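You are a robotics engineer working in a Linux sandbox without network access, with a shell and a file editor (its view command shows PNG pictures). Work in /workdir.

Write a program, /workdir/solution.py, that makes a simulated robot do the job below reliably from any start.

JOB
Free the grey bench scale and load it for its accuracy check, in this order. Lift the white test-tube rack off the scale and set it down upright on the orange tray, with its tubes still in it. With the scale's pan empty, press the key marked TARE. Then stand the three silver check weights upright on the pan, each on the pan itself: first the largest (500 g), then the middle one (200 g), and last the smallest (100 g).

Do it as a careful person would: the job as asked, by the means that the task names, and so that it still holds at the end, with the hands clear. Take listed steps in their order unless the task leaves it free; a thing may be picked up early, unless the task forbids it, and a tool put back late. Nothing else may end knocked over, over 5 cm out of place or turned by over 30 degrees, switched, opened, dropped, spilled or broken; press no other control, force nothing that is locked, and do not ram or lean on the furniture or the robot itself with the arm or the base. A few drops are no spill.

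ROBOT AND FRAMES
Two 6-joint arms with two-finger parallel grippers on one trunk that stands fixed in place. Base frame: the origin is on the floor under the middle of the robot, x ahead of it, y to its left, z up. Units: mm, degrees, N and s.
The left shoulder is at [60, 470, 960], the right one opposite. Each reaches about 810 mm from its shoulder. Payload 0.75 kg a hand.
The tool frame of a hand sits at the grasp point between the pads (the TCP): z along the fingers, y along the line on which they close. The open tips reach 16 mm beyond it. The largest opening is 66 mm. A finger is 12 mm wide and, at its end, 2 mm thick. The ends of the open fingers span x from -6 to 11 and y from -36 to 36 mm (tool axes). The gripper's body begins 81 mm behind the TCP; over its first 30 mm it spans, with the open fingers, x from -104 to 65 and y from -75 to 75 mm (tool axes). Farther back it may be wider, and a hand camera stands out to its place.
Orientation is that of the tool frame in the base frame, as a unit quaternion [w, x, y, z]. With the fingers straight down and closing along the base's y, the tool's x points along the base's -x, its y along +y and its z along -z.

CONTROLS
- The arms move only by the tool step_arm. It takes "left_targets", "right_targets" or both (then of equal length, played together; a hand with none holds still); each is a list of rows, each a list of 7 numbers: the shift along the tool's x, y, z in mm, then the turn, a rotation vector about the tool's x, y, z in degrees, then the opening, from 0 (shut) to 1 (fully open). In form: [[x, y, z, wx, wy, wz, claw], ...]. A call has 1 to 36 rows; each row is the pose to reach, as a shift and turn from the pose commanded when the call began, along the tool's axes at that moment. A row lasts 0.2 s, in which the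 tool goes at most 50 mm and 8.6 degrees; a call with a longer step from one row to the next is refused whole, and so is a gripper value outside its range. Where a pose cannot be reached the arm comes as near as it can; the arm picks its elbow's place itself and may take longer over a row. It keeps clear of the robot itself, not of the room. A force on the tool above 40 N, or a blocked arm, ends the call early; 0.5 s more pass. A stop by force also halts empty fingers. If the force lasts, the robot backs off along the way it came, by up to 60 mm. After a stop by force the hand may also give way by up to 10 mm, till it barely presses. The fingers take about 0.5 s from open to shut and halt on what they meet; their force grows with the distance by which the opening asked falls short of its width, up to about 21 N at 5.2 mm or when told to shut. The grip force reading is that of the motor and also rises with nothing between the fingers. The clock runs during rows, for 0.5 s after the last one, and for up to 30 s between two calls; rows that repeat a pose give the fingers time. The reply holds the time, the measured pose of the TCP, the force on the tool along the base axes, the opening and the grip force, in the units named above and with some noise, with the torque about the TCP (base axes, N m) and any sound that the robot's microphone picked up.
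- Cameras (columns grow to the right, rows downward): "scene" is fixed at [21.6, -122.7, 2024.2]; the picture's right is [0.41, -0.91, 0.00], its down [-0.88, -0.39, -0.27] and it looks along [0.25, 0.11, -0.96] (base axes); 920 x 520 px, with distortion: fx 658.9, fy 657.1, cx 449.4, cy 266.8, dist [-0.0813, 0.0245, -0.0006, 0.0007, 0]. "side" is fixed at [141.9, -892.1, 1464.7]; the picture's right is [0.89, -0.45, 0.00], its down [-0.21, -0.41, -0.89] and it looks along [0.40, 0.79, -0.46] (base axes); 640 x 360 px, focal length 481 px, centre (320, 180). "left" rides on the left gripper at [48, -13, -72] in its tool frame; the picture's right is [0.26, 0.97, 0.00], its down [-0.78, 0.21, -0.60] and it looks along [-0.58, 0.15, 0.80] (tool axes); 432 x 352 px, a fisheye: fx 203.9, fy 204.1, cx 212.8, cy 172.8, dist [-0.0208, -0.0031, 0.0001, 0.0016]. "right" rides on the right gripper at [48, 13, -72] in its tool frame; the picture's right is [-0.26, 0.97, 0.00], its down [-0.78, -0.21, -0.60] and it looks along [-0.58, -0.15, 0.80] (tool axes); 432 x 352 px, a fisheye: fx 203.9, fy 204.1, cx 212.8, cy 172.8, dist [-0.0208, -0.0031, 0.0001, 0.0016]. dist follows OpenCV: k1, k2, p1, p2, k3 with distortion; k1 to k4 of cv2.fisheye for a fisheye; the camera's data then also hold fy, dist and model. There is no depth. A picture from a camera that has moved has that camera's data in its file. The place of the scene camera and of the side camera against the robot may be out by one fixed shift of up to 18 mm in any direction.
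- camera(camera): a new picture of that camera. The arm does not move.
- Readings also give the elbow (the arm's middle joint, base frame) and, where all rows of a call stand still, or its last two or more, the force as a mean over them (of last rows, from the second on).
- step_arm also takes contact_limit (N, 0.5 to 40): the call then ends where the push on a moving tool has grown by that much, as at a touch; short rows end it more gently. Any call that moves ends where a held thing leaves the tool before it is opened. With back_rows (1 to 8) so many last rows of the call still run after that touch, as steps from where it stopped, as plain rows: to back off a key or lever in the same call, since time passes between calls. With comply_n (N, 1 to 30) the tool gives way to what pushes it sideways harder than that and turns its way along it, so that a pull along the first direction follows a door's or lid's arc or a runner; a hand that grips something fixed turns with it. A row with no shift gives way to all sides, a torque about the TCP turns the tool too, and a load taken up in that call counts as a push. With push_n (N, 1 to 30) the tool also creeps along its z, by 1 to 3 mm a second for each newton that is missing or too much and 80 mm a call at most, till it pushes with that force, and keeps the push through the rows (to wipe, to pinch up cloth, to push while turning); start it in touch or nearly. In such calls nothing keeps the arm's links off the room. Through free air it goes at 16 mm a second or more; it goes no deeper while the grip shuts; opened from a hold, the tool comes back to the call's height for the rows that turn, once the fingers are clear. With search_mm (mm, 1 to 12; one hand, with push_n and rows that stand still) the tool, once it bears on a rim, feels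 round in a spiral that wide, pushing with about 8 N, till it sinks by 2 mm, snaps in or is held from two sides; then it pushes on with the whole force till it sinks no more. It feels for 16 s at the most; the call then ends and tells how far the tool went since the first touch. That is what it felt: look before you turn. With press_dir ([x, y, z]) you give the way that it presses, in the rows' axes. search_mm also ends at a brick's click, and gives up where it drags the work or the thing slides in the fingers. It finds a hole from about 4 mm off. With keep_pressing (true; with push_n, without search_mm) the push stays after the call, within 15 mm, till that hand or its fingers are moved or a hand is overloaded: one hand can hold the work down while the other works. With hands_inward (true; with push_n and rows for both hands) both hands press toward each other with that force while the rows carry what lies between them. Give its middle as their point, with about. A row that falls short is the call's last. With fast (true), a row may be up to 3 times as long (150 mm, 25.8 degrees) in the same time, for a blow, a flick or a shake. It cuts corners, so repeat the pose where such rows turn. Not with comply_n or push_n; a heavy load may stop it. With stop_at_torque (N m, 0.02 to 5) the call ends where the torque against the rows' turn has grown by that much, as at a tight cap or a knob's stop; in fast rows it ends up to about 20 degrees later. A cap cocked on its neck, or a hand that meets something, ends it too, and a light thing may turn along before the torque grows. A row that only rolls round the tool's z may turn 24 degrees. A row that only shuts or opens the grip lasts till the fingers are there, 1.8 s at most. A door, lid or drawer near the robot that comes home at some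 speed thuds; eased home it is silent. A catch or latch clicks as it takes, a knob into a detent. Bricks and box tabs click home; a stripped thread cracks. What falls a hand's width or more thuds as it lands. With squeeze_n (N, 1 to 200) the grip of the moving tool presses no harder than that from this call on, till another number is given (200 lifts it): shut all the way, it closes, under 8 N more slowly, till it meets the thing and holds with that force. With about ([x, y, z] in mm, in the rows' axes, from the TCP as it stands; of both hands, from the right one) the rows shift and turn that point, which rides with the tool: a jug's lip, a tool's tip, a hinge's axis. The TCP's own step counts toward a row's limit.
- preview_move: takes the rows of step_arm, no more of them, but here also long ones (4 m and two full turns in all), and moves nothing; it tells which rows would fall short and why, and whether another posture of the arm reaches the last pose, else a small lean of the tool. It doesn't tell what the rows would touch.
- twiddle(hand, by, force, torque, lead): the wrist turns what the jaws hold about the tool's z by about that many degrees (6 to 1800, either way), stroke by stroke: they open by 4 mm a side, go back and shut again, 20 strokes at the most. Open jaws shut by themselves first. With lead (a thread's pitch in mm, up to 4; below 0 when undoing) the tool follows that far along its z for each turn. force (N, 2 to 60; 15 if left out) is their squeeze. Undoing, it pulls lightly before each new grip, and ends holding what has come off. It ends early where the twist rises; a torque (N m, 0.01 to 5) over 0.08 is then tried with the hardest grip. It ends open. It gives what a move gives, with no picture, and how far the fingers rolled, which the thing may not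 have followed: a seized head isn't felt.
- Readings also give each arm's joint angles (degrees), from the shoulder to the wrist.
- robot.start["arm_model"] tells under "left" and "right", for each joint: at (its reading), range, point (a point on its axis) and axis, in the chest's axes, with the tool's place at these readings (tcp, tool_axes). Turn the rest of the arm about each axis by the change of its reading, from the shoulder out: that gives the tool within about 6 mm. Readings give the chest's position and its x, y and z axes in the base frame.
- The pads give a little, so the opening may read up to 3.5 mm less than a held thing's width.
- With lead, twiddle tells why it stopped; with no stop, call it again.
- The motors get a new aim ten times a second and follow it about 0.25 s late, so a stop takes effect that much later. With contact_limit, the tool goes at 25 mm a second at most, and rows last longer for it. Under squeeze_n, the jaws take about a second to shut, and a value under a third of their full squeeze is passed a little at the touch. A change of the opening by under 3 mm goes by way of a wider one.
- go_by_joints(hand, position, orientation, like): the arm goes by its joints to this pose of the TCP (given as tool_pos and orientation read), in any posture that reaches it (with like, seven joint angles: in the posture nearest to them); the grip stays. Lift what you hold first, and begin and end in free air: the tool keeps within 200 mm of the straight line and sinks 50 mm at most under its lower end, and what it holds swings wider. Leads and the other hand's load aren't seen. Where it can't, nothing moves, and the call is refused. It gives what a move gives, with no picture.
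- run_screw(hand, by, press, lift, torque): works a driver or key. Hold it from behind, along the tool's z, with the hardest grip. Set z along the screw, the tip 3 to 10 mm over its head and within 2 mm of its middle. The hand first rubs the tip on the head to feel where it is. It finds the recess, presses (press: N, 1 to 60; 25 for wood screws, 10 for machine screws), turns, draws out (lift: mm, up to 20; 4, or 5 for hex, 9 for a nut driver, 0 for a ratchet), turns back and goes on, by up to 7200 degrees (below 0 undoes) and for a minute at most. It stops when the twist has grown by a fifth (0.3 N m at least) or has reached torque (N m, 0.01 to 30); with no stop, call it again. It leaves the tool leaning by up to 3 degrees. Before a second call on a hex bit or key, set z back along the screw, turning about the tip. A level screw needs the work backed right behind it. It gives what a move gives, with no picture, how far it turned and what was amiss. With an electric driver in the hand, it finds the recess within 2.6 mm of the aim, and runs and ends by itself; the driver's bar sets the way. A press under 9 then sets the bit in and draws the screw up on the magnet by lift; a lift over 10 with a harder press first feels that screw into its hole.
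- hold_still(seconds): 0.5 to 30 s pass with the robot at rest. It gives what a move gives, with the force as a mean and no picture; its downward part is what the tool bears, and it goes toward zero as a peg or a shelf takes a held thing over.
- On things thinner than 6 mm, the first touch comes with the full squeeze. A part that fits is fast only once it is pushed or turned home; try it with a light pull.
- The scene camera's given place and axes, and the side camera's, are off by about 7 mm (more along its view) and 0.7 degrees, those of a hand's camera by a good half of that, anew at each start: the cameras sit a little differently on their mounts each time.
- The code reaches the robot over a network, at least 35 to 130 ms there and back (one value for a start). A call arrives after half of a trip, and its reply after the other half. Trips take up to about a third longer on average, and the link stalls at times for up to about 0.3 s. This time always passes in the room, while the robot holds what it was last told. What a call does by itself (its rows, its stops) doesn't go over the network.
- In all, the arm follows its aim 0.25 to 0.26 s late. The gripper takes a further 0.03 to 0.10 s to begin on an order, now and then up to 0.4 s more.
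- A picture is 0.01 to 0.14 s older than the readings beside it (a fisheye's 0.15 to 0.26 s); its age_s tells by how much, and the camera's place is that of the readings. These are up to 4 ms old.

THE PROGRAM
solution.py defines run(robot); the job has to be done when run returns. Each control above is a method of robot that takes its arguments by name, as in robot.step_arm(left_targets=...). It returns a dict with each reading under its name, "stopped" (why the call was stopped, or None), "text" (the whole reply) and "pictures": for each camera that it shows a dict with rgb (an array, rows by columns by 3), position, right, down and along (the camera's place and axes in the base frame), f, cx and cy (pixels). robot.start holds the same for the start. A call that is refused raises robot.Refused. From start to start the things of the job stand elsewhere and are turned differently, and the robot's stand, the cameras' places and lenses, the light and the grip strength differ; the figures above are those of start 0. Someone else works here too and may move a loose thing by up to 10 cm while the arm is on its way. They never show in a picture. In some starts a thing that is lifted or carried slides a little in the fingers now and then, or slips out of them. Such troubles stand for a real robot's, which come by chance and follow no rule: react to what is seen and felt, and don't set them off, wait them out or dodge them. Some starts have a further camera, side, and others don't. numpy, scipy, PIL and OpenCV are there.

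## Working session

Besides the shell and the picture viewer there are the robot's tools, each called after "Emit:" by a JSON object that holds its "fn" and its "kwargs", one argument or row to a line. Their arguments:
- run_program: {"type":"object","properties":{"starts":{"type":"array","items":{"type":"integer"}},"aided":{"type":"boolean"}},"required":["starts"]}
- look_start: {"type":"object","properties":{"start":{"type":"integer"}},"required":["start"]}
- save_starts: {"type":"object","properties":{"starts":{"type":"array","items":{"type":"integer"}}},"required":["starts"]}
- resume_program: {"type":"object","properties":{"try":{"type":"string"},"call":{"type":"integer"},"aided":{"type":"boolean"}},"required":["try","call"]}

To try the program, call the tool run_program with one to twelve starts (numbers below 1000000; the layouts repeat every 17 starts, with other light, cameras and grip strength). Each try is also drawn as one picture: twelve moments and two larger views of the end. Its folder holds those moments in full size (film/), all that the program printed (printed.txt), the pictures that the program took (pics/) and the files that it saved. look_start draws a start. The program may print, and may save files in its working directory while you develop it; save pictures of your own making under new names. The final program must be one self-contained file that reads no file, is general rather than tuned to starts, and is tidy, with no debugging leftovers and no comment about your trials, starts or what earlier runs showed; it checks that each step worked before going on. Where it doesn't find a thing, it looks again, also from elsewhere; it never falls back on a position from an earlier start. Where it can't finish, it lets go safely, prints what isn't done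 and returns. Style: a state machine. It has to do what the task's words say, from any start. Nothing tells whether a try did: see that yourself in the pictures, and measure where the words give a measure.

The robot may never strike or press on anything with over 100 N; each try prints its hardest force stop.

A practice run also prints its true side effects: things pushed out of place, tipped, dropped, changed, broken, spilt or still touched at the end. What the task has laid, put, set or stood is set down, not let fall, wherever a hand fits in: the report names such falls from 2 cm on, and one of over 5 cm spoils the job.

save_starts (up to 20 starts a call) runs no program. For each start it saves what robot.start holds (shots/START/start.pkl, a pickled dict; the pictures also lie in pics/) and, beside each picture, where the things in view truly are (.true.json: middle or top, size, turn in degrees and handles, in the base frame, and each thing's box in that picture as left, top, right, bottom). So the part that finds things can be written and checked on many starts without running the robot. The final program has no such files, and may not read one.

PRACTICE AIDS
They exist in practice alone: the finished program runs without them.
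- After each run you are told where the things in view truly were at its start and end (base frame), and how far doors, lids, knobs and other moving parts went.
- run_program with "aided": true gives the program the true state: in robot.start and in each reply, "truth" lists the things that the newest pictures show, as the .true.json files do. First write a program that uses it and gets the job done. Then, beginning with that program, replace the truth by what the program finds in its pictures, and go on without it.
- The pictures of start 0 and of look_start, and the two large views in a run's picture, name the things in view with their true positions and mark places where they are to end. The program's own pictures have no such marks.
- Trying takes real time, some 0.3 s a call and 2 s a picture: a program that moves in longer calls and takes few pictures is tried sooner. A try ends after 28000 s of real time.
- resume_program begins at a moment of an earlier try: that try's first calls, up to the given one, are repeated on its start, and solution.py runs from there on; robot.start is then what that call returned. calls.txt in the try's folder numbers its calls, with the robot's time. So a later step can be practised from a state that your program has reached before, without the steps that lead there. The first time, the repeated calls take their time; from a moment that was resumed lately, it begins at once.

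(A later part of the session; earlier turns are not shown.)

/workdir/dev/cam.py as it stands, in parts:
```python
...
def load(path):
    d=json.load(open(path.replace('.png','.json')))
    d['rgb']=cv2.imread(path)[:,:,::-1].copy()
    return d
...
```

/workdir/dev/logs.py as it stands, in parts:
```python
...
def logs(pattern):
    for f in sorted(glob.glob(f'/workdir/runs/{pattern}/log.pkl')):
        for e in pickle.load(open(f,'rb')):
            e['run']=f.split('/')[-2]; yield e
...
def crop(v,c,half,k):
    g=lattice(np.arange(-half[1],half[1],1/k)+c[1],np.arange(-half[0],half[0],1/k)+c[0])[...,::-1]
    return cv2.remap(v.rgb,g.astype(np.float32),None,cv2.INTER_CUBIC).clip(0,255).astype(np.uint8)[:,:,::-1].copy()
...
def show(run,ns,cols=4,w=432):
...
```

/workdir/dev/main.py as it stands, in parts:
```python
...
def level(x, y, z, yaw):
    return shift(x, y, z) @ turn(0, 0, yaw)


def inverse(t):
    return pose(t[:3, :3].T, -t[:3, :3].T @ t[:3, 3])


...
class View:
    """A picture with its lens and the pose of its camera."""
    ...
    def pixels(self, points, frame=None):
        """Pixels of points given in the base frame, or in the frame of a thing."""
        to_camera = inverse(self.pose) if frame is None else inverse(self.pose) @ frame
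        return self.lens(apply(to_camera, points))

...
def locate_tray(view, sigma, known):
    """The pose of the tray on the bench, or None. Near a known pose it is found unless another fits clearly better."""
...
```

```bash
cd /workdir; cat dev/parts/o_find.py; cat dev/parts/n_room.py
```

```text
# ---------------------------------------------------------------- finding the tray
# Its frame lies in the middle of its rim, with y along its length.

TRAY_CORNER = 20.0


def on_bench(tray):
    return level(*tray[:2, 3], TRAY_RIM, yaw_of(tray))


def tray_outline(tray):
    arcs = [apply(shift(*(TRAY_HALF - TRAY_CORNER) * signs, -2) @ turn(0, 0, 90 * k + angle), [TRAY_CORNER, 0, 0])
            for k, signs in enumerate([(1, 1), (-1, 1), (-1, -1), (1, -1)]) for angle in (0, 30, 60, 90)]
    return apply(tray, polygon(arcs, 10))


def orangeness(view):
    white = np.median(view.rgb[view.rgb[..., 2] >= np.percentile(view.rgb[..., 2], 85)], 0) + 1
    red, green, blue = np.moveaxis(view.rgb * (white.mean() / white), -1, 0)
    return np.clip((red - blue) / (red + 25), 0, 0.65) * (green > blue - 10)


def track_tray(view, guess, offsets, sigma, needed=2):
    """How much of the tray's outline is found near a guess, tried at some offsets each way, and its pose or None.

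    So many of its two directions have to show, and all in view to agree."""
    edges = Edges(view, orangeness(view), 0.015)
    fits = [edges.refine(tray_outline, guess @ shift(x, y, 0), sigma, [14, 7, 3]) for x in offsets for y in offsets]
    score, tray = max(((np.multiply(*edges.match(tray_outline(fit))), fit) for fit in fits), key=lambda f: f[0])
    runs = np.abs(unit(np.diff(tray_outline(np.eye(4)), axis=1)[:, 0]))
    agreement, share = np.transpose([edges.match(tray_outline(tray)[runs[:, axis] > 0.5]) for axis in (0, 1)])
    return (score, tray) if (agreement > 0.25).sum() >= max(needed, (share > 0.04).sum()) else (0, None)


def tray_stamp(x, y):
    outside = np.maximum(x - TRAY_HALF[0], y - TRAY_HALF[1])
    return np.select([outside < -24, outside < 0, outside < 20], [0.2, 1, -1])


def locate_tray(view, sigma, known):
    """The pose of the tray on the bench, or None. Near a known pose it is found unless another fits clearly better."""
    plane = shift(500, 0, TRAY_RIM)
    flat, seen, places = flattened(view, orangeness(view), plane, WHOLE_BENCH, 4)
    fit, place = best_stamp(np.clip(flat / 0.15 - 1, -0.5, 1) * seen, places, tray_stamp, np.arange(-90, 90, 3))
    offsets = (0, -40, 40) if view.fisheye else [0]
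    score, tray = track_tray(view, plane @ place, offsets, sigma) if fit > 0.2 else (0, None)
    if known is None:
        return tray
    near_score, near = track_tray(view, known, (0, -22, 22), sigma)
    if near_score >= 0.85 * score:
        return near
    return tray if tray[:3, 0] @ known[:3, 0] > 0 else tray @ turn(0, 0, 180)


# ---------------------------------------------------------------- finding the scale
# It is known by the panel with its keys. Its frame lies in the middle of the pan's top.

PANEL = np.concatenate([rectangle(-16, 64.3, -49.8, 195, -2.5, 12),  # the label
                        rectangle(-9, 9, -20, 20, 0, 7)[:, ::-1],  # TARE
                        rectangle(-9, 9, 123, 164, 0, 8)[:, ::-1],  # ON/OFF
                        rectangle(22.5, 65, 7.5, 136.5, -1, 12)[:, ::-1],  # the display
                        rectangle(65.5, 76.7, 10, 134.5, -1.5, 12)])  # the lamps


def panel_outline(key):
    return apply(key, PANEL)


def panel_guesses(view, plane, half, depth):
    """Sets of poses of the TARE key: one for each spot that has its teal, or the green of the middle lamp."""
    red, green, blue = np.moveaxis(view.rgb, -1, 0)
    for hue, mark in ((np.minimum(green, blue) - red, np.zeros(3)),
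                      (green - np.maximum(red, blue), np.array([71, 72, -1.5]))):
        marks = moved(plane, KEY[:3, :3] @ mark)
        flat, seen, places = flattened(view, hue / (green + 15), marks, half, 2)
        tint = ndimage.gaussian_filter(flat * seen, 4)
        peaks = np.flatnonzero((tint == ndimage.maximum_filter(tint, 15)) & (tint > 0.03))
        turned = np.array([turn(0, 0, yaw) @ pose(KEY[:3, :3]) @ shift(*-mark) for yaw in np.arange(-30, 31, 2)])
        for spot in apply(marks, places.reshape(-1, 3)[peaks[np.argsort(-tint.flat[peaks])[:20]]]):
            nearer = np.arange(-2 * depth, 2 * depth + 1, 5)[:, None] * unit(spot - view.pose[:3, 3])
            shifts = lattice([-4, 0, 4], np.arange(-9, 10, 3), [0]).reshape(-1, 1, 3) + nearer
            yield moved(turned[:, None], spot + shifts.reshape(-1, 3)).reshape(-1, 4, 4)


def locate_scale(view, plane, half, sigma):
    """The pose of the scale whose TARE key lies near a plane, or None."""
    edges, rough, found = Edges(view, np.sqrt(view.grey), 0.1), [], [(0.3, None)]
    for keys in panel_guesses(view, plane, half, sigma[2]):
        scores = np.multiply(*edges.match(carried(keys, PANEL[::2])))
        rough.append((scores.max(), keys[scores.argmax()]))
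    for _, key in sorted(rough, key=lambda f: -f[0])[:4]:
        key = edges.refine(panel_outline, key, sigma, [6, 4, 2.5, 2])
        agreement, share = edges.match(panel_outline(key))
        found.append((agreement * np.sqrt(share), key @ inverse(KEY)))
    return max(found, key=lambda f: f[0])[1]


def locate_front(view, pan):
    """The x of the bench's front edge, the last long line before the pan at which the picture brightens; or None."""
    line, places = rectangle(0, 1, -600, 600, 0, 15)[-80:], pan[0, 3] + np.arange(-340, -120)
    frames = np.array([[level(x, pan[1, 3], BENCH, yaw) for yaw in np.linspace(-1.5, 1.5, 13)] for x in places])
    agreement = Edges(view, np.sqrt(view.grey), 0.4).match(carried(frames, line))[0].max(1)
    return max(places[(agreement == ndimage.maximum_filter1d(agreement, 15)) & (agreement > 0.23)], default=None)


def locate_post(view, guess):
    """The y of the frame's last post, known by its green button, which lies to either side of a guess; or None."""
    red, green, blue = np.moveaxis(view.rgb, -1, 0)
    greenness = (green - np.maximum(red, blue)) / (green + 15)
    flat, seen, places = flattened(view, greenness, shift(*guess) @ turn(0, 90, 0), (30, 300), 2)
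    tint = ndimage.uniform_filter(flat * seen, 9)
    return guess[1] + places[tint > 0.7 * tint.max(), 1].mean() if tint.max() > 0.13 else None


# ---------------------------------------------------------------- finding the weights
# The frame of a weight lies in the middle of its foot, with z along its axis.

SHOULDER, KNOB = 0.755, 0.935  # as shares of its height


def weight_outline(size, frames, eye):
    """The lines that a weight shows from an eye, for an array of its poses; hidden pieces have no length."""
    diameter, height = WEIGHTS[size]
    foot, axis = frames[..., None, :3, 3], frames[..., None, :3, 2]
    above = ((eye - foot) * axis).sum(-1, keepdims=True)
    aside = eye - foot - above * axis
    out, away = unit(aside), np.linalg.norm(aside, axis=-1, keepdims=True) + 1e-6
    across = np.cross(axis, out)

    def line(radius, z, angles):
        points = foot + height * z * axis + diameter * radius * (np.cos(angles) * out + np.sin(angles) * across)
        return np.stack([points[..., :-1, :], points[..., 1:, :]], -2)

    def past_disc(pieces, radius, z):
        """Line pieces, less those that a disc across the axis hides."""
        middles, centre = pieces.mean(-2), foot + height * z * axis
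        ray = eye - middles
        share = ((centre - middles) * axis).sum(-1, keepdims=True) / ((ray * axis).sum(-1, keepdims=True) + 1e-6)
        hidden = (share[..., 0] > 0) & (np.linalg.norm(middles + share * ray - centre, axis=-1) < radius * diameter)
        pieces[hidden] = middles[hidden][:, None]
        return pieces

    limb, span = np.arccos(np.minimum(diameter / 2 / away, 1)), np.linspace(-1, 1, 17)[:, None]
    sides = [line(0.5, np.linspace(0.02, 0.7, 7)[:, None], side * limb) for side in (-1, 1)]
    sole = line(0.5, 0, span * np.where(above < 0, np.pi, limb))
    shoulder = line(0.485, SHOULDER, span * np.where(above > SHOULDER * height, np.pi, limb))
    slope = np.arctan((0.37 * diameter - away * np.cos(span * np.pi)) / (above - KNOB * height + 1e-6))
    knob = line(0.287 + 0.085 * np.cos(slope), KNOB + 0.045 * np.sin(slope), span * np.pi)  # on its rounded rim
    return np.concatenate([*sides, sole, past_disc(shoulder, 0.4, KNOB), past_disc(knob, 0.52, SHOULDER)], -3)


def rate_weight(edges, size, frames):
    """How well each of many poses of a weight is borne out by the edges."""
    scores = []
    for chunk in np.array_split(frames, len(frames) // 500 + 1):
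        agreement, share = edges.match(weight_outline(size, chunk, edges.view.pose[:3, 3]))
        scores.append(agreement * np.sqrt(share))
    return np.concatenate(scores)


def weight_candidates(edges, size, frames, spread, count):
    """The scores and refined poses of the best few of many poses of a weight, each at another place.

    The spread tells how unsure they are along the bench, in height and in tilt."""
    along, up, tilt = spread
    diameter, height = WEIGHTS[size]

    def outline(frame):
        return weight_outline(size, frame, edges.view.pose[:3, 3])

    def explained(frame):
        """The length of edge that a pose accounts for, which tells at which end the knob is."""
        return (edges.match(outline(frame))[0] - 0.15) * edges.project(outline(frame))[2].sum()

    busy = cv2.blur(np.linalg.norm(edges.field, axis=-1), (9, 9))
    frames = frames[edges.view.sample(busy, edges.view.pixels(carried(frames, np.array([0, 0, 0.8 * height])))) > 0.12]
    middles, scores, found = carried(frames, np.array([0, 0, height / 2])), rate_weight(edges, size, frames), []
    while len(found) < count and scores.max(initial=0) > 0:
        best = scores.argmax()
        near = np.linalg.norm(middles - middles[best], axis=1) < diameter
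        reversed_scores = scores * near * (frames[:, :3, 2] @ frames[best, :3, 2] < -0.9)
        starts = frames[[best, reversed_scores.argmax()] if reversed_scores.max() > 0 else [best]]
        sigma = [along, along, up, tilt, tilt, 0.01] if stands(starts[0]) else [up, along, along, 5, tilt, 0.01]
        frame = max((edges.refine(outline, start, sigma, [3, 2]) for start in starts), key=explained)
        found.append((rate_weight(edges, size, frame[None])[0], frame))
        scores[near] = 0
    return found


def weight_edges(view):
    return Edges(view, np.sqrt(view.grey), 0.05, signed=False)


def locate_weight(view, size, guess, reach, least):
    """The pose of a weight in a hand's picture, or None if no weight or one of another size is there."""
    edges, steps = weight_edges(view), np.arange(-reach, reach + 0.1, 1.5)
    yaws = np.add.outer([0, 180], range(-14, 15, 7)).flat
    guesses = guess[None] if stands(guess) else turned_about(size, guess, yaws)
    frames = moved(guesses[:, None], lattice(steps, steps, [-4, 0, 4]).reshape(-1, 3)).reshape(-1, 4, 4)
    score, found = max(weight_candidates(edges, size, frames, (3, 2, 1.5), 2) + [(least, None)], key=lambda f: f[0])
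    if found is None:
        return None
    frames = frames[np.linalg.norm((frames - found)[:, :2, 3], axis=1) < 20]
    rivals = [rate_weight(edges, other, frames).max(initial=0) for other in WEIGHTS if other != size]
    return found if score > max(rivals) else None


def sight_weights(view, frames, misses):
    """The weights seen from afar, by size; frames holds their possible poses, misses the places tried in vain."""
    edges, options = weight_edges(view), []
    for size in frames:
        options.append([(0.34 if view.fisheye else 0.25, size, None)])
        for score, place in weight_candidates(edges, size, frames[size], (2, 0.1, 0.1), 6):
            tried = sum(name == size and gap(place, other)[0] < 15 for name, other in misses)
            options[-1].append((score - 0.08 * tried, size, place))

    def apart(a, b):
        first, second = (unit(apply(place, [0, 0, 0.6 * WEIGHTS[size][1]]) - view.pose[:3, 3])
                         for _, size, place in (a, b))
        return np.linalg.norm(first - second) * gap(view.pose, a[2])[0] > 0.45 * (WEIGHTS[a[1]][0] + WEIGHTS[b[1]][0])

    for choice in sorted(itertools.product(*options), key=lambda choice: -sum(option[0] for option in choice)):
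        seen = [option for option in choice if option[2] is not None]
        if all(apart(a, b) for a, b in itertools.combinations(seen, 2)):
            return {size: place for _, size, place in seen}


# ---------------------------------------------------------------- what is known of the bench

BENCH = 850.0
BENCH_DEPTH = 392.0  # up to the frame behind it
RECESS = (150.0, -300.0, -28.0)  # the free bench beside the frame's last post: its depth, and its sides from the post
WHOLE_BENCH = (400, 1150)  # half the length and width of the area in which things are sought
PAN_TOP = 961.0
PAN_HALF = np.array([105.0, 140.0])
TRAY_HALF = np.array([103.2, 154.2])
TRAY_RIM = 869.0
TRAY_FLOOR = 853.0
KEY = shift(-181, -69, -57) @ turn(0, -35, 0)  # the face of the TARE key in the frame of the pan
SCALE_BLOCK = (-200, -147, BENCH - PAN_TOP), (122, 147, -14)
RACK_BLOCK = (-64, -123, -RACK_HEIGHT), (64, 123, 0)
TUBES_BLOCK = RACK_BLOCK[0], (64, 123, 55)  # the rack with its tubes
WEIGHTS = {"large": (37.0, 69.0), "middle": (27.0, 51.0), "small": (21.0, 40.0)}  # diameter and height


def weight_block(size):
    diameter, height = WEIGHTS[size]
    return (-diameter / 2, -diameter / 2, 0), (diameter / 2, diameter / 2, height)


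def lying(size, yaw):
    """The pose of a weight on its side, with its knob toward a yaw and the middle of its body over the origin."""
    diameter, height = WEIGHTS[size]
    return level(0, 0, diameter / 2, yaw) @ turn(0, 90, 0) @ shift(0, 0, -0.4 * height)


def stands(weight):
    return tilt_of(weight) < 45


def at_rest(weight):
    """A weight's pose with its axis set plumb or level."""
    if stands(weight):
        return shift(*weight[:3, 3])
    return level(*weight[:3, 3], yaw_of(weight @ turn(0, -90, 0))) @ turn(0, 90, 0)


def turned_about(size, weight, yaws):
    """Poses of a lying weight as it is turned about its middle."""
    middle = apply(weight, [0, 0, 0.4 * WEIGHTS[size][1]])
    return np.array([level(*middle, yaw) @ shift(*-middle) @ weight for yaw in yaws])


class Room:
    """The poses of the things as last seen; None or missing where they are not known."""

    def __init__(self):
        self.pan = self.tray = self.rack = None
        self.weights = {}
        self.front = None  # x of the bench's front edge
        self.post = None  # y of the frame's last post; till it is known, the frame is taken to have no end

    def solids(self, without=()):
        """Everything that a hand has to keep off, as convex solids."""
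        origin = (0, 0, 0)
        if self.front is None:
            return [block_planes(shift(0, 0, 1090), origin, origin)[2:3],
                    block_planes(shift(520, 0, 0), origin, origin)[3:4]]
        back = shift(self.front + BENCH_DEPTH, 0, BENCH)
        slope = block_planes(self.pan @ KEY, origin, origin)[2]
        named = {"bench": block_planes(back, origin, origin)[2:3],
                 "frame": block_planes(back, origin, origin)[3:4],
                 "switch box": block_planes(back, (-30, -2000, 250), (50, 2000, 342)),
                 "scale": np.vstack([block_planes(self.pan, *SCALE_BLOCK), slope]),
                 "pan": block_planes(self.pan, (*-PAN_HALF, -30), (*PAN_HALF, 0))}
        if self.post is not None:
            depth, right, left = np.add(RECESS, [0, self.post, self.post])
            named |= {"frame": block_planes(back, (0, left, 0), origin)[3:5],
                      "switch box": block_planes(back, (-30, left, 250), (50, 2000, 342)),
                      "rear": block_planes(back, (depth, 0, 0), origin)[3:4],
                      "side": block_planes(back, origin, (0, right, 0))[[1, 3]]}
        if self.tray is not None:
            named["tray"] = block_planes(self.tray, (*-TRAY_HALF, -50), (*TRAY_HALF, 0))
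        if self.rack is not None:
            named["rack"] = block_planes(self.rack, *TUBES_BLOCK)
        named.update({size: block_planes(place, *weight_block(size)) for size, place in self.weights.items()})
        return [planes for name, planes in named.items() if name not in without]

    def hazard(self, points):
        """How bad it would be to lose a load at points: by its fall, and by what is near."""
        beside = (np.abs(apply(inverse(self.pan), points)[..., :2]) - PAN_HALF).max(-1)
        factor = 1 + np.maximum(self.front + 120 - points[..., 0], 0) / 50 + 1.5 * (np.abs(beside - 25) < 45)
        if self.rack_on_tray():
            factor += 3 * (np.abs(apply(inverse(self.tray), points)[..., :2]) < TRAY_HALF + 10).all(-1)
        else:
            for weight in self.weights.values():
                factor += 3 * np.clip(3 - np.linalg.norm((points - weight[:3, 3])[..., :2], axis=-1) / 60, 0, 1)
        return factor * (np.abs(points[..., 2] - np.interp(beside, [-25, 0], [PAN_TOP, BENCH])) + 20) / 100

    def bench_points(self, step, margin=8):
        """Points all over the bench on both sides of the scale, a margin off its edges, the scale and the tray."""
        points = lattice(self.front + np.arange(margin, BENCH_DEPTH - margin, step),
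                         self.pan[1, 3] + np.arange(-620, 620, step), [BENCH]).reshape(-1, 3)
        if self.post is not None:
            depth, right, left = RECESS
            recess = lattice(np.arange(0, depth, step) - margin, np.arange(right + margin, left - margin, step), [0])
            points = np.r_[points, recess.reshape(-1, 3) + [self.front + BENCH_DEPTH, self.post, BENCH]]
        for frame, (low, high) in ((self.pan, SCALE_BLOCK), (self.tray, (-TRAY_HALF, TRAY_HALF))):
            local = apply(inverse(frame), points)[:, :2]
            points = points[((local + margin < low[:2]) | (local - margin > high[:2])).any(1)]
        return points

    def pan_points(self, step):
        return apply(self.pan, lattice(*[np.arange(-half, half, step) for half in PAN_HALF], [0]).reshape(-1, 3))

    def beds(self):
        """The two poses in which the rack stands in the middle of the tray."""
        return [self.tray @ level(0, 0, TRAY_FLOOR + RACK_HEIGHT - TRAY_RIM, yaw) for yaw in (0, 180)]

    def rack_on_tray(self):
        if self.rack is None or self.tray is None:
            return False
        corners = apply(inverse(self.beds()[0]) @ self.rack, lattice([-1, 1], [-1, 1], [0]) * [*RACK_HALF, 0])
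        return bool((np.abs(corners) < [*TRAY_HALF - 10, 12]).all())

    def bears_rack(self):
        """Whether the rack stands firmly on the pan, or lower down."""
        x, y, z = apply(inverse(self.pan), self.rack[:3, 3])
        on_pan = abs(z - RACK_HEIGHT) < 8 and (np.abs([x, y]) < PAN_HALF - 20).all()
        return tilt_of(self.rack) < 4 and on_pan or self.rack[2, 3] < TRAY_RIM + RACK_HEIGHT

    def on_pan(self, size):
        """Whether a weight stands upright on the pan."""
        if size not in self.weights or not stands(self.weights[size]):
            return False
        foot = (inverse(self.pan) @ self.weights[size])[:3, 3]
        return bool((np.abs(foot) < [*PAN_HALF - WEIGHTS[size][0] / 2, 10]).all())
```

View /workdir/dev/a.png

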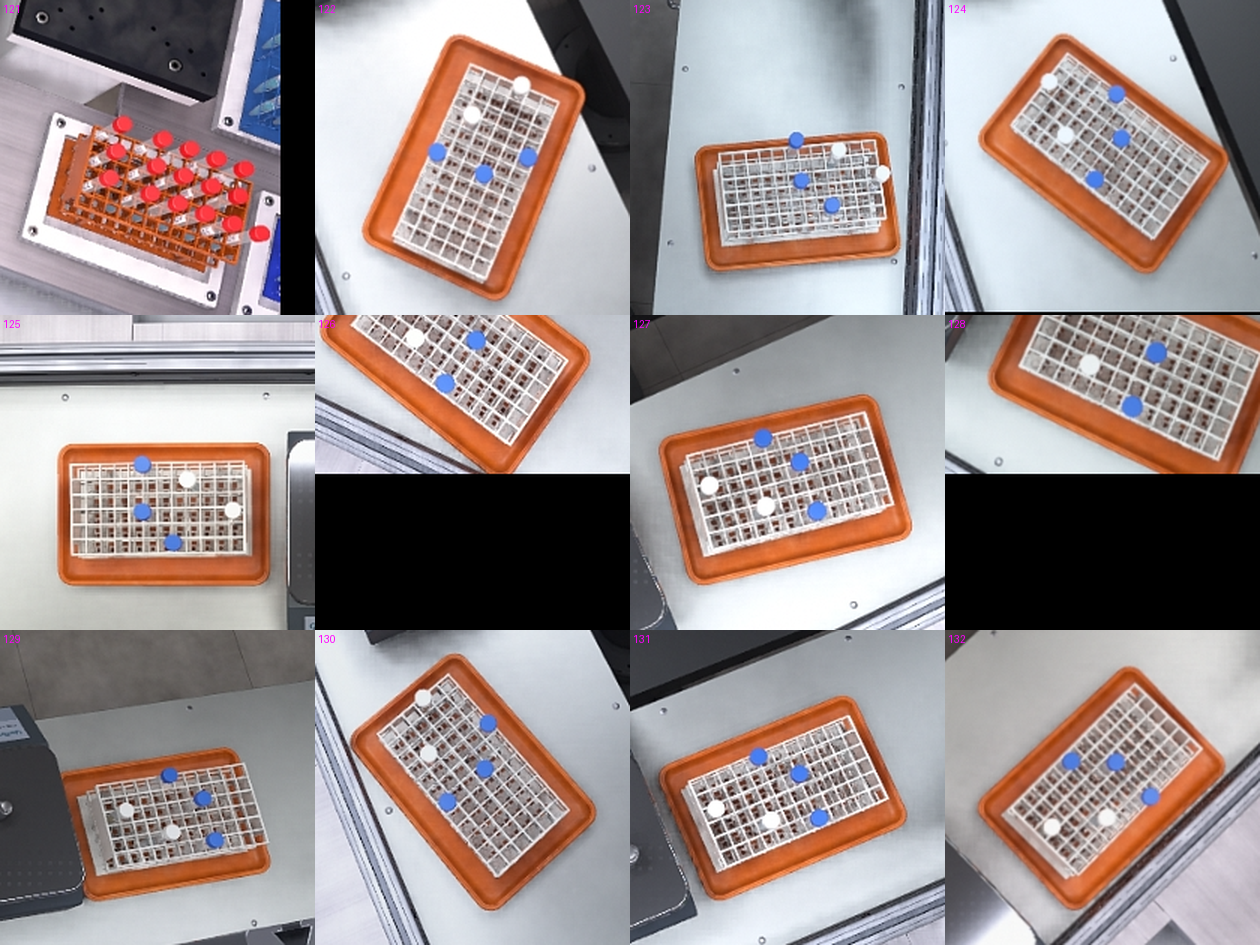

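```bash
cd /workdir; cat > dev/ends.py <<'EOF'
"""Crops of the last scene picture of each try of a run (tray and pan): python dev/ends.py 027"""
import sys, glob, json
sys.path.insert(0,'/workdir/dev')
from main import *
from PIL import Image, ImageDraw
tiles=[]
for d in sorted(glob.glob(f'/workdir/runs/{sys.argv[1]}_*')):
    f=sorted(glob.glob(d+'/pics/*_scene.png'))[-1]
    im=Image.open(f).convert('RGB'); pic=json.load(open(f[:-4]+'.json')); pic['rgb']=np.array(im)
    v=View(pic,zoom=2)
    tray=locate_tray(v,[20,20,20,.01,.01,5],None)
    x,y=(v.pixels(tray[:3,3]+[0,0,40])/2) if tray is not None else (460,260)
    t=im.crop((int(x)-105,int(y)-105,int(x)+105,int(y)+105)).resize((315,315),Image.LANCZOS) if tray is not None else im.resize((315,178))
    ImageDraw.Draw(t).text((3,3),d.split('_start')[-1],fill=(255,0,255))
    tiles.append(t)
sheet=Image.new('RGB',(315*4,315*((len(tiles)+3)//4)))
for k,t in enumerate(tiles): sheet.paste(t,(k%4*315,k//4*315))
sheet.save('/workdir/dev/a.png')
EOF
python dev/ends.py 030; cp dev/a.png dev/b.png; sed -n 1,200p dev/parts/e_hand.py
```

```text
# ---------------------------------------------------------------- moving a hand

STAGE = 60.0  # how far a load is carried between checks of the grip


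class Trouble(Exception):
    """A step did not work."""


class Link:
    """The robot, the newest readings that it gave, and the sounds that it has heard."""

    def __init__(self, robot):
        self.robot, self.readings, self.sounds = robot, robot.start, ""

    def step(self, name, rows):
        """Plays rows on one arm; tells why they ended early, if they did."""
        try:
            self.readings = self.robot.step_arm(**{name + "_targets": rows})
        except self.robot.Refused as refusal:
            raise Trouble(f"a move of the {name} hand was refused: {refusal}") from refusal
        self.sounds += str(self.readings.get("heard") or "")
        return "fell short" if "out of reach" in self.readings["text"] else self.readings["stopped"]

    def picture(self, camera):
        return self.robot.camera(camera=camera)["pictures"][camera]


@dataclass
class Load:
    """What a hand holds."""

    name: str
    block: tuple  # two corners of the block that it fills
    held: np.ndarray  # its pose in the tool frame
    refuge: np.ndarray  # a pose in which it can be put down if all else fails
    troubles: int = 0


class Hand:
    """One arm with its gripper and camera. Its poses are the readings, corrected by what it has seen."""

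    def __init__(self, link, name):
        self.link, self.name = link, name
        start = link.robot.start
        self.base = np.add(start["chest position"], start["arm_model"][name]["point"][1])
        self.shoulder = self.base  # where the arm stands as the scene camera has it
        self.bias = np.zeros(6)  # true joint angles less their readings
        self.sightings = {}
        self.glance = None  # the joints at the last picture
        self.load = None
        self.opening = FULL_OPENING  # how far the fingers were last opened
        self.aim, self.claw, self.sag = self.joints, 1.0, JOINT_SAG
        self.stated_mount = inverse(reading_pose(start, name)) @ View(start["pictures"][name]).pose
        self.mount, self.mount_quality = calibrate_mount(start["pictures"][name], self.stated_mount, self.width)

    @property
    def joints(self):
        """The joint readings, refined by the finer reading of the tool's pose."""
        mirror = np.array([-1, 1, 1, -1, 1, -1]) if self.name == "left" else 1
        coarse = np.delete(self.link.readings[self.name + "_joint angles"], 2) * mirror
        fine = backward(self.base, reading_pose(self.link.readings, self.name))
        return fine if np.abs(fine - coarse).max() < 2 else coarse

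    @property
    def width(self):
        return self.link.readings[self.name + "_grip_width"]

    @property
    def tool(self):
        return forward(self.shoulder, self.joints + self.bias)[0]

    def points(self):
        """Points all over the hand and its load, in the tool frame."""
        points = hand_points(self.width)
        return np.r_[points, apply(self.load.held, block_points(*self.load.block, 35))] if self.load else points

    def solve(self, tool):
        """The joint readings at which the tool is at a pose."""
        return backward(self.shoulder, tool) - self.bias

    def send(self, aims, claws):
        """Plays joint aims as rows."""
        while len(aims):
            steps = inverse(forward(self.base, self.aim)[0]) @ forward(self.base, np.array(aims[:36]))[0]
            rows = [[*map(float, twist(step)), float(claw)] for step, claw in zip(steps, claws)]
            rows = list(itertools.takewhile(lambda row: np.linalg.norm(row[3:6]) < 160, rows))
            stopped = self.link.step(self.name, rows)
            self.aim, self.claw = aims[len(rows) - 1], rows[-1][6]
            aims, claws = aims[len(rows):], claws[len(rows):]
            if stopped or np.abs(self.joints - self.aim - self.sag).max() > 8:
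                self.aim = self.joints - self.sag
                raise Trouble(f"the {self.name} hand {stopped or 'stayed behind'}")

    def follow(self, tools, speed):
        """Moves through tool poses at so many mm a second, leading each joint by its friction and sag."""
        path = np.vstack([self.joints, self.solve(tools)])
        if np.isnan(path).any():
            raise Trouble(f"the {self.name} hand cannot reach that far")
        trail = path[0] - self.aim
        self.sag = np.clip(self.sag, trail - 1.3 * JOINT_FRICTION, trail + 1.3 * JOINT_FRICTION)
        low, high = np.minimum(trail, self.sag - JOINT_FRICTION), np.maximum(trail, self.sag + JOINT_FRICTION)
        lengths = [max(distance, 6.5 * angle) + 1e-6 for distance, angle in map(gap, [self.tool, *tools], tools)]
        way = np.r_[0, np.cumsum(lengths)]
        phase = np.linspace(0, 1, int(way[-1] * 1.5 / (0.2 * speed)) + 2)
        eased = way[-1] * phase ** 2 * (3 - 2 * phase)
        path = np.stack([np.interp(eased, way, column) for column in path.T], 1)
        aims = []
        for last, q in zip(path, path[1:]):
            trail = np.clip(trail - 1.2 * (q - last), low, high)
            aims.append(np.clip(q - trail, *(JOINT_RANGE + [1, -1]).T))
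        self.send(aims + aims[-1:], [self.claw] * len(path))

    def carry(self, tools, speed):
        """Follows tool poses in short stages, and halts if the load slips."""
        width = self.width
        way = np.cumsum([gap(a, b)[0] for a, b in zip([self.tool, *tools], tools)]) // STAGE
        for stage in np.unique(way):
            self.follow(tools[way == stage], speed)
            if abs(self.width - width) > 3:
                raise Trouble(f"the load of the {self.name} hand slipped")

    def move(self, goal, speed=100):
        """Moves straight to a pose."""
        here = self.tool
        step = twist(inverse(here) @ goal)
        count = int(max(np.linalg.norm(step[:3]) / 10, np.linalg.norm(step[3:]) / 3)) + 1
        self.follow(np.array([here @ untwist(step * k / count) for k in range(1, count + 1)]), speed)

    def settle(self, goal, tolerance=1.0, speed=60):
        """Moves to a pose and corrects what the soft joints leave over."""
        for _ in range(6):
            self.move(goal, speed)
            distance, angle = gap(self.tool, goal)
            if distance < tolerance and angle < tolerance:
                break

    def grip(self, opening, rows=3):
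        """Opens or shuts the fingers to so many mm."""
        self.opening = opening or self.opening
        if self.claw == opening / FULL_OPENING:
            return
        claws = np.linspace(self.claw, opening / FULL_OPENING, rows + 1)[1:]
        self.send([self.aim] * (rows + 2), [*claws, claws[-1], claws[-1]])

    def lower(self, goal, beyond):
        """Creeps down to a pose, or so far beyond it, till the load is borne; tells whether it is.

        The hand then stays behind and its force rises. A sticking joint does only the first."""
        stalls = 0
        for _ in range(120):
            height = (self.tool - goal)[2, 3]
            if height < -beyond:
                break
            self.move(shift(0, 0, height - 3) @ goal, 20)
            stalls = stalls + 1 if (self.tool - goal)[2, 3] > height - 1.2 else 0
            if stalls and self.link.readings[self.name + "_force"][2] > 15 - 4 * stalls + max(height, 0) / 4:
                return True
        return False

    def look(self, zoom=1):
        """A new view from the hand's camera, less what its fingers hide."""
        picture = self.link.picture(self.name)
        if self.mount_quality < 0.95 and self.claw > 0.5:
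            mount, quality = calibrate_mount(picture, self.stated_mount, self.width)
            if quality > self.mount_quality:
                self.mount, self.mount_quality = mount, quality
        self.glance = self.joints
        view = View(picture, self.tool @ self.mount, zoom)
        mask_fingers(view, self.tool, self.width)
        return view

    def hide_in(self, view):
        """Marks what lies behind this hand as out of another camera's view."""
        for block in (*HAND_BLOCKS, FINGER_BLOCK):
            view.hide(block_points(*block), self.tool, 5 if view.fisheye else 8)

    def learn(self, name, seen, known, spread):
        """Corrects the readings from a thing in the last picture, known to a spread; gives its pose after that."""
        relative = inverse(forward(self.shoulder, self.glance + self.bias)[0]) @ seen
        sightings = self.sightings | {name: (self.glance, relative, inverse(known), np.array(spread))}

        def misfit(v):
            shoulder = self.base + [*v[6:], 0]
            errors = [twist(reference @ forward(shoulder, joints + v[:6])[0] @ thing) / sigma
                      for joints, thing, reference, sigma in sightings.values()]
            astray = forward(self.base, self.glance + v[:6])[0] - forward(self.base, self.glance)[0]
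            return np.concatenate(errors + [v / [1.5, 0.8, 0.8, 3, 2.5, 4, 15, 15], astray[:3, 3] / 7])

        fit = least_squares(misfit, np.r_[self.bias, (self.shoulder - self.base)[:2]], loss="soft_l1", f_scale=2)
        if np.abs(fit.fun).max() > 12:
            raise Trouble(f"what the {self.name} hand sees does not agree with its readings")
        self.sightings, self.bias, self.shoulder = sightings, fit.x[:6], self.base + [*fit.x[6:], 0]
        return forward(self.shoulder, self.glance + self.bias)[0] @ relative
```

View /workdir/dev/b.png

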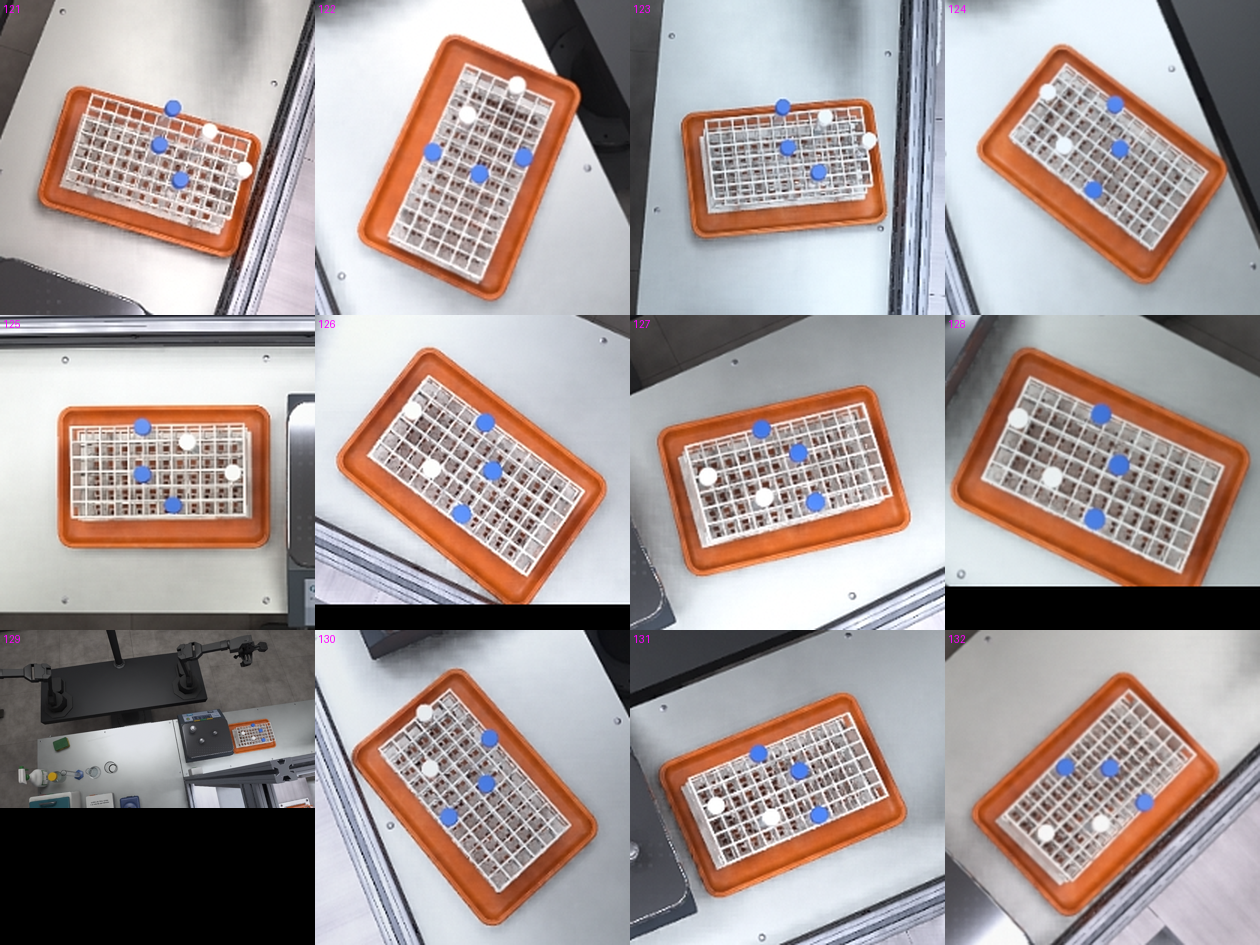

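```bash
cd /workdir; cat > dev/t_122.py <<'EOF'
from logs import *
for e in logs('030_start122'):
    if e['n']<125:
        T=e['truth']; r=e['room']
        def tt(n): 
            t=T.get(n); return t and (np.round(t.get('middle') or t.get('top')),round(t.get('turn',0) or 0))
        print(e['n'],e['tag'],e['hand'],'w',e.get('width'),'bias',e.get('bias'),'sh',e.get('shoulder'),'tray',r['tray'] is not None and r['tray'][:3,3],'rack',r['rack'] is not None and r['rack'][:3,3],tt('test-tube rack'))
show('030_start122',['set_rack',10,16,7],cols=3)
EOF
cd dev; python t_122.py
```

```text
AttributeError: 'NoneType' object has no attribute 'rint'

The above exception was the direct cause of the following exception:

Traceback (most recent call last):
  File "/workdir/dev/t_122.py", line 7, in <module>
    print(e['n'],e['tag'],e['hand'],'w',e.get('width'),'bias',e.get('bias'),'sh',e.get('shoulder'),'tray',r['tray'] is not None and r['tray'][:3,3],'rack',r['rack'] is not None and r['rack'][:3,3],tt('test-tube rack'))
                                                                                                                                                                                                     ~~^^^^^^^^^^^^^^^^^^
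  File "/workdir/dev/t_122.py", line 6, in tt
    t=T.get(n); return t and (np.round(t.get('middle') or t.get('top')),round(t.get('turn',0) or 0))
                              ~~~~~~~~^^^^^^^^^^^^^^^^^^^^^^^^^^^^^^^^^
TypeError: loop of ufunc does not support argument 0 of type NoneType which has no callable rint method
```

```bash
cd /workdir/dev; cat > t_122.py <<'EOF'
from logs import *
first=True
for e in logs('030_start122'):
    if e['n']<125:
        T=e['truth']; r=e['room']; t=T.get('test-tube rack')
        if first: print({k:v for k,v in t.items() if k!='box'}); first=False
        pos=[v for k,v in t.items() if k in('pos','position','middle','center','at','place')]
        print(e['n'],e['tag'],e['hand'],'bias',e.get('bias'),'sh',e.get('shoulder'),'tray',r['tray'] is not None and r['tray'][:3,3],'rack',r['rack'] is not None and r['rack'][:3,3],pos)
show('030_start122',['set_rack',10,16,7],cols=3)
EOF
python t_122.py
```

```text
{'name': 'test-tube rack', 'centre': [460.0, -317.0, 997.0], 'size': [127.0, 250.0, 70.0], 'yaw': 180.0, 'tilt': 0, 'foot_top_z': [962.0, 1032.0], 'handles': [[460.0, -198.0, 1014.0], [460.0, -437.0, 1014.0]]}
3 survey None bias None sh None tray False rack False []
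4 find_weights None bias None sh None tray [402.  127.4 869. ] rack [ 451.3 -313.3 1024.5] []
6 take_rack left bias [0. 0. 0. 0. 0. 0.] sh [ 60.1 469.9 960. ] tray [402.  127.4 869. ] rack [ 412.7 -325.9 1024.5] []
8 take_rack None bias None sh None tray [411.6 118.4 869. ] rack [ 412.7 -325.9 1024.5] []
10 take_rack right bias [0. 0. 0. 0. 0. 0.] sh [  60.1 -470.1  960. ] tray [402.  127.4 869. ] rack [ 412.7 -325.9 1024.5] []
12 survey None bias None sh None tray [402.  127.4 869. ] rack [ 412.7 -325.9 1024.5] []
13 find_weights None bias None sh None tray [402.2 127.5 869. ] rack [ 451.3 -313.4 1024.5] []
16 take_rack right bias [0. 0. 0. 0. 0. 0.] sh [  60.1 -470.1  960. ] tray [402.2 127.5 869. ] rack [ 451.3 -313.4 1024.5] []
19 take_rack right bias [ 0.4 -0.   0.2 -0.2 -1.   0.1] sh [  50.7 -463.8  960. ] tray [402.2 127.5 869. ] rack [ 451.3 -313.4 1024.5] []
23 take_rack right bias [-0.1  0.5  0.3 -0.5 -1.3 -0.2] sh [  47.4 -462.2  960. ] tray [402.2 127.5 869. ] rack [ 452.  -312.1 1026.9] []
29 take_rack right bias [-0.1  0.6  0.3 -0.6 -1.5 -0.1] sh [  46.  -462.9  960. ] tray [402.2 127.5 869. ] rack [ 452.1 -312.5 1025.7] []
32 take_rack right bias [-0.1  0.6  0.3 -0.6 -1.5 -0.1] sh [  46.  -462.9  960. ] tray [402.2 127.5 869. ] rack [ 451.3 -312.1 1026.3] []
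39 take_rack right bias [-0.1  0.6  0.3 -0.6 -1.5 -0.1] sh [  46.  -462.9  960. ] tray [402.2 127.5 869. ] rack [ 450.1 -311.8 1025.8] []
44 take_rack right bias [-0.1  0.6  0.3 -0.6 -1.5 -0.1] sh [  46.  -462.9  960. ] tray [402.2 127.5 869. ] rack [ 449.7 -311.7 1025.6] []
46 carry_rack right bias [-0.1  0.6  0.3 -0.6 -1.5 -0.1] sh [  46.  -462.9  960. ] tray [402.2 127.5 869. ] rack [ 450.9 -311.1 1047.8] []
55 carry_rack right bias [-0.1  0.6  0.3 -0.6 -1.5 -0.1] sh [  46.  -462.9  960. ] tray [402.2 127.5 869. ] rack [ 449.8 -311.3 1045.2] []
58 pass_rack left bias [-1.  -0.3 -0.4  2.   2.5 -1.7] sh [ 53.  463.5 960. ] tray [402.2 127.5 869. ] rack [ 339.    40.5 1052.7] []
60 pass_rack left bias [-1.2 -0.2  0.2  2.1  2.  -2. ] sh [ 54.6 462.8 960. ] tray [402.2 127.5 869. ] rack [ 334.5   27.3 1058.5] []
63 pass_rack left bias [-1.3  0.2  0.6  1.8  0.9 -2.3] sh [ 54.6 465.7 960. ] tray [402.2 127.5 869. ] rack [ 334.3   24.1 1055.2] []
65 pass_rack left bias [-1.3  0.2  0.6  1.8  0.9 -2.3] sh [ 54.6 465.7 960. ] tray [402.2 127.5 869. ] rack [ 333.7   24.3 1055.5] []
71 pass_rack left bias [-1.3  0.2  0.6  1.8  0.9 -2.3] sh [ 54.6 465.7 960. ] tray [402.2 127.5 869. ] rack [ 333.6   24.  1056.3] []
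81 pass_rack left bias [-1.3  0.2  0.6  1.8  0.9 -2.3] sh [ 54.6 465.7 960. ] tray [402.2 127.5 869. ] rack [ 333.    23.9 1057.6] []
85 carry_rack left bias [-1.3  0.2  0.6  1.8  0.9 -2.3] sh [ 54.6 465.7 960. ] tray [402.2 127.5 869. ] rack [ 334.5   24.6 1050.7] []
91 set_rack None bias None sh None tray [402.2 127.5 869. ] rack [ 333.2   24.4 1053.4] []
92 set_rack left bias [-1.3  0.2  0.6  1.8  0.9 -2.3] sh [ 54.6 465.7 960. ] tray [402.2 127.5 869. ] rack [ 333.2   24.4 1053.4] []
99 set_rack left bias [-1.3  0.2  0.6  1.8  0.9 -2.3] sh [ 54.6 465.7 960. ] tray [402.2 127.5 869. ] rack [404.2 128.2 961.4] []
102 set_rack left bias [-1.3  0.2  0.6  1.8  0.9 -2.3] sh [ 54.6 465.7 960. ] tray [402.2 127.5 869. ] rack [402.4 128.2 964.5] []
120 set_rack left bias [-1.3  0.2  0.6  1.8  0.9 -2.3] sh [ 54.6 465.7 960. ] tray [402.2 127.5 869. ] rack [404.2 126.  920. ] []
124 survey None bias None sh None tray [402.2 127.5 869. ] rack [404.7 126.8 919.6] []
```

View /workdir/dev/a.png

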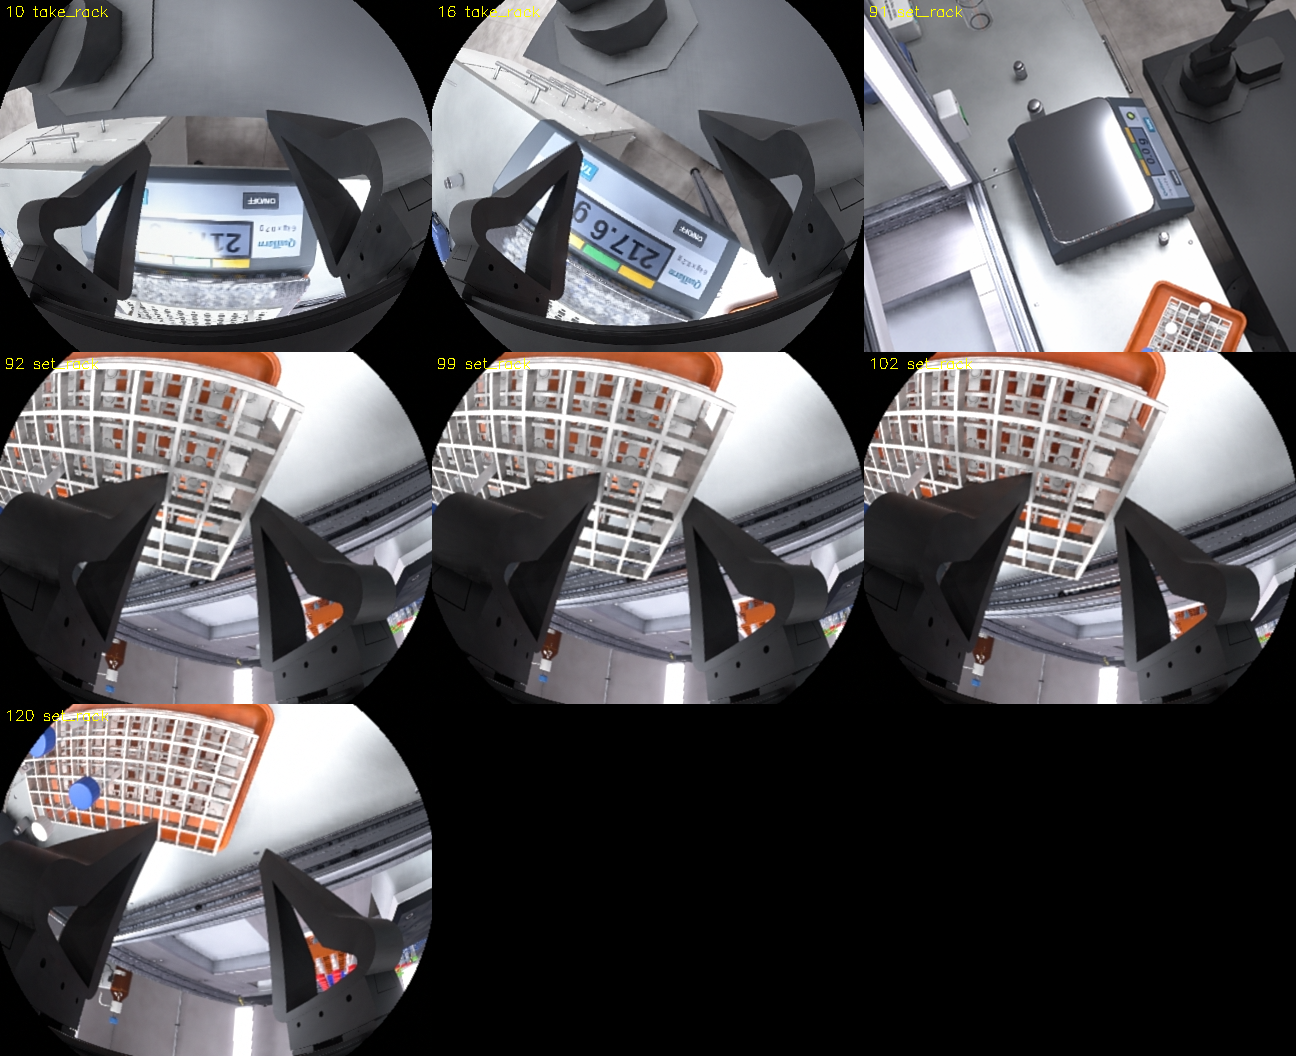

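```bash
cd /workdir/dev; cat > t_off.py <<'EOF'
from logs import *
import collections
def P(t): return level(*t['centre'],t['yaw'])
for f in sorted(glob.glob('/workdir/runs/0[23][0-9]_*/log.pkl')):
    run=f.split('/')[-2]
    if run[:3] not in('023','026','028','030'): continue
    L=pickle.load(open(f,'rb'))
    S=[e for e in L if e['tag']=='set_rack' and e['hand']]
    if len(S)<4 or 'orange tray' not in S[-1]['truth']: continue
    S=S[-4:]
    tr=[e['room']['tray'] for e in S]
    found=[not np.allclose(a,b) for a,b in zip(tr,tr[1:])]
    T=L[-1]['truth']; off=(inverse(P(T['orange tray']))@P(T['test-tube rack']))[:2,3]
    passed=any(e['tag']=='pass_rack' for e in L)
    print(run,int(run.split('start')[1])%17,S[0]['hand'],'pass' if passed else '    ',''.join('x' if k else '.' for k in found),'off',off,'corr',(inverse(tr[0])@tr[-1])[:2,3])
    del L
EOF
python t_off.py
```

```text
023_start100 15 left      xxx off [-4.1 -0.5] corr [-0.6  0.6]
023_start64 13 left      xxx off [ 0. -4.] corr [ 1.  -0.2]
023_start66 15 left      xxx off [ 3.  -0.4] corr [ 0.7 -2.3]
023_start69 1 left pass xxx off [-3.3  5.5] corr [-0.   8.1]
023_start70 2 left pass xxx off [-5.3 -3.6] corr [-10.   13.1]
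023_start71 3 left pass xxx off [-1.4 -0. ] corr [-1.4  4.2]
023_start72 4 left pass xxx off [2.5 2.6] corr [-1.3  1.9]
023_start73 5 left pass xxx off [1.4 0.3] corr [-1.7  0.1]
023_start78 10 left      xxx off [0. 5.] corr [-0.1  3.4]
023_start81 13 left      xxx off [-2.  0.] corr [ 0.6 -0.9]
023_start83 15 left      xxx off [0.1 1. ] corr [-2.9  0.5]
023_start98 13 left      xxx off [-1. -9.] corr [ 1. -3.]
026_start101 16 left pass xxx off [1.6 4.2] corr [  6.3 -11.1]
026_start102 0 left pass xxx off [-1.6  3.8] corr [ 0.  -2.9]
026_start103 1 left pass xxx off [0.8 5.9] corr [-0.5  2.5]
026_start104 2 left pass xxx off [-0.3 -5. ] corr [-3.4  3.9]
026_start105 3 left pass xxx off [0. 0.] corr [0.  0.3]
026_start106 4 left pass xxx off [-3.3 -1.4] corr [-2.5 -1.4]
026_start107 5 left pass xxx off [ 2.2 -0.2] corr [-3.4 -2.2]
026_start108 6 left pass xxx off [ 0. -1.] corr [-0.5  4.9]
026_start109 7 left pass xxx off [2.7 1.7] corr [ 2.7 -3.2]
026_start66 15 left      xxx off [ 1.  -0.1] corr [ 0.  -2.3]
026_start70 2 left pass xxx off [-0.3 -5. ] corr [ 1.2 -0.2]
026_start98 13 left      xxx off [ 0. -1.] corr [ 0.3 -2.2]
028_start1006 3 left pass xxx off [-0.1  2.8] corr [-0.   6.1]
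028_start110 8 left pass xxx off [-2.5 -7.7] corr [ 0.6 -2.7]
028_start111 9 left pass xxx off [ 1.  -0.1] corr [-0.4  0.4]
028_start112 10 left      xxx off [1. 5.] corr [-0.5  3.2]
028_start113 11 left pass xxx off [1.8 2.6] corr [0.7 1.3]
028_start114 12 left pass xxx off [ 1. -4.] corr [ 0.  -1.6]
028_start115 13 left      xxx off [-1. -6.] corr [ 0.4 -3.5]
028_start116 14 left pass xxx off [ 3. -9.] corr [ 0.7 -3.2]
028_start117 15 left      xxx off [0.4 3. ] corr [-1.5  3.5]
028_start118 16 left pass xxx off [-0.9 -1.1] corr [ 5.4 -4.2]
028_start119 0 left pass xxx off [4.3 4.7] corr [-2.1 -1.6]
028_start120 1 left pass xxx off [1.7 4.8] corr [2.6 2.9]
030_start121 2 left pass xxx off [-2.1 -0.9] corr [1.  0.8]
030_start122 3 left pass ... off [  6.1 -13.9] corr [0. 0.]
030_start123 4 left pass xxx off [-2.3 -1.6] corr [-0.6 -0.3]
030_start124 5 left pass xxx off [ 6.4 -3. ] corr [-3.  -0.6]
030_start125 6 left pass xxx off [ 2. -2.] corr [ 1.2 -0.6]
030_start126 7 left pass xxx off [ 1.2 -0.7] corr [3.3 0.4]
030_start127 8 left pass xxx off [-0.1 -4.1] corr [-3.8  1.1]
030_start128 9 left pass xxx off [-0.9  1.1] corr [2.  3.5]
030_start129 10 left      xxx off [1. 3.] corr [-0.7 -7.1]
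030_start130 11 left pass xxx off [-0.7  1.2] corr [0.9 5. ]
030_start131 12 left pass xxx off [ 0. -3.] corr [0.  1.8]
030_start132 13 left      xxx off [-8. -3.] corr [-2.7 -9.9]
```

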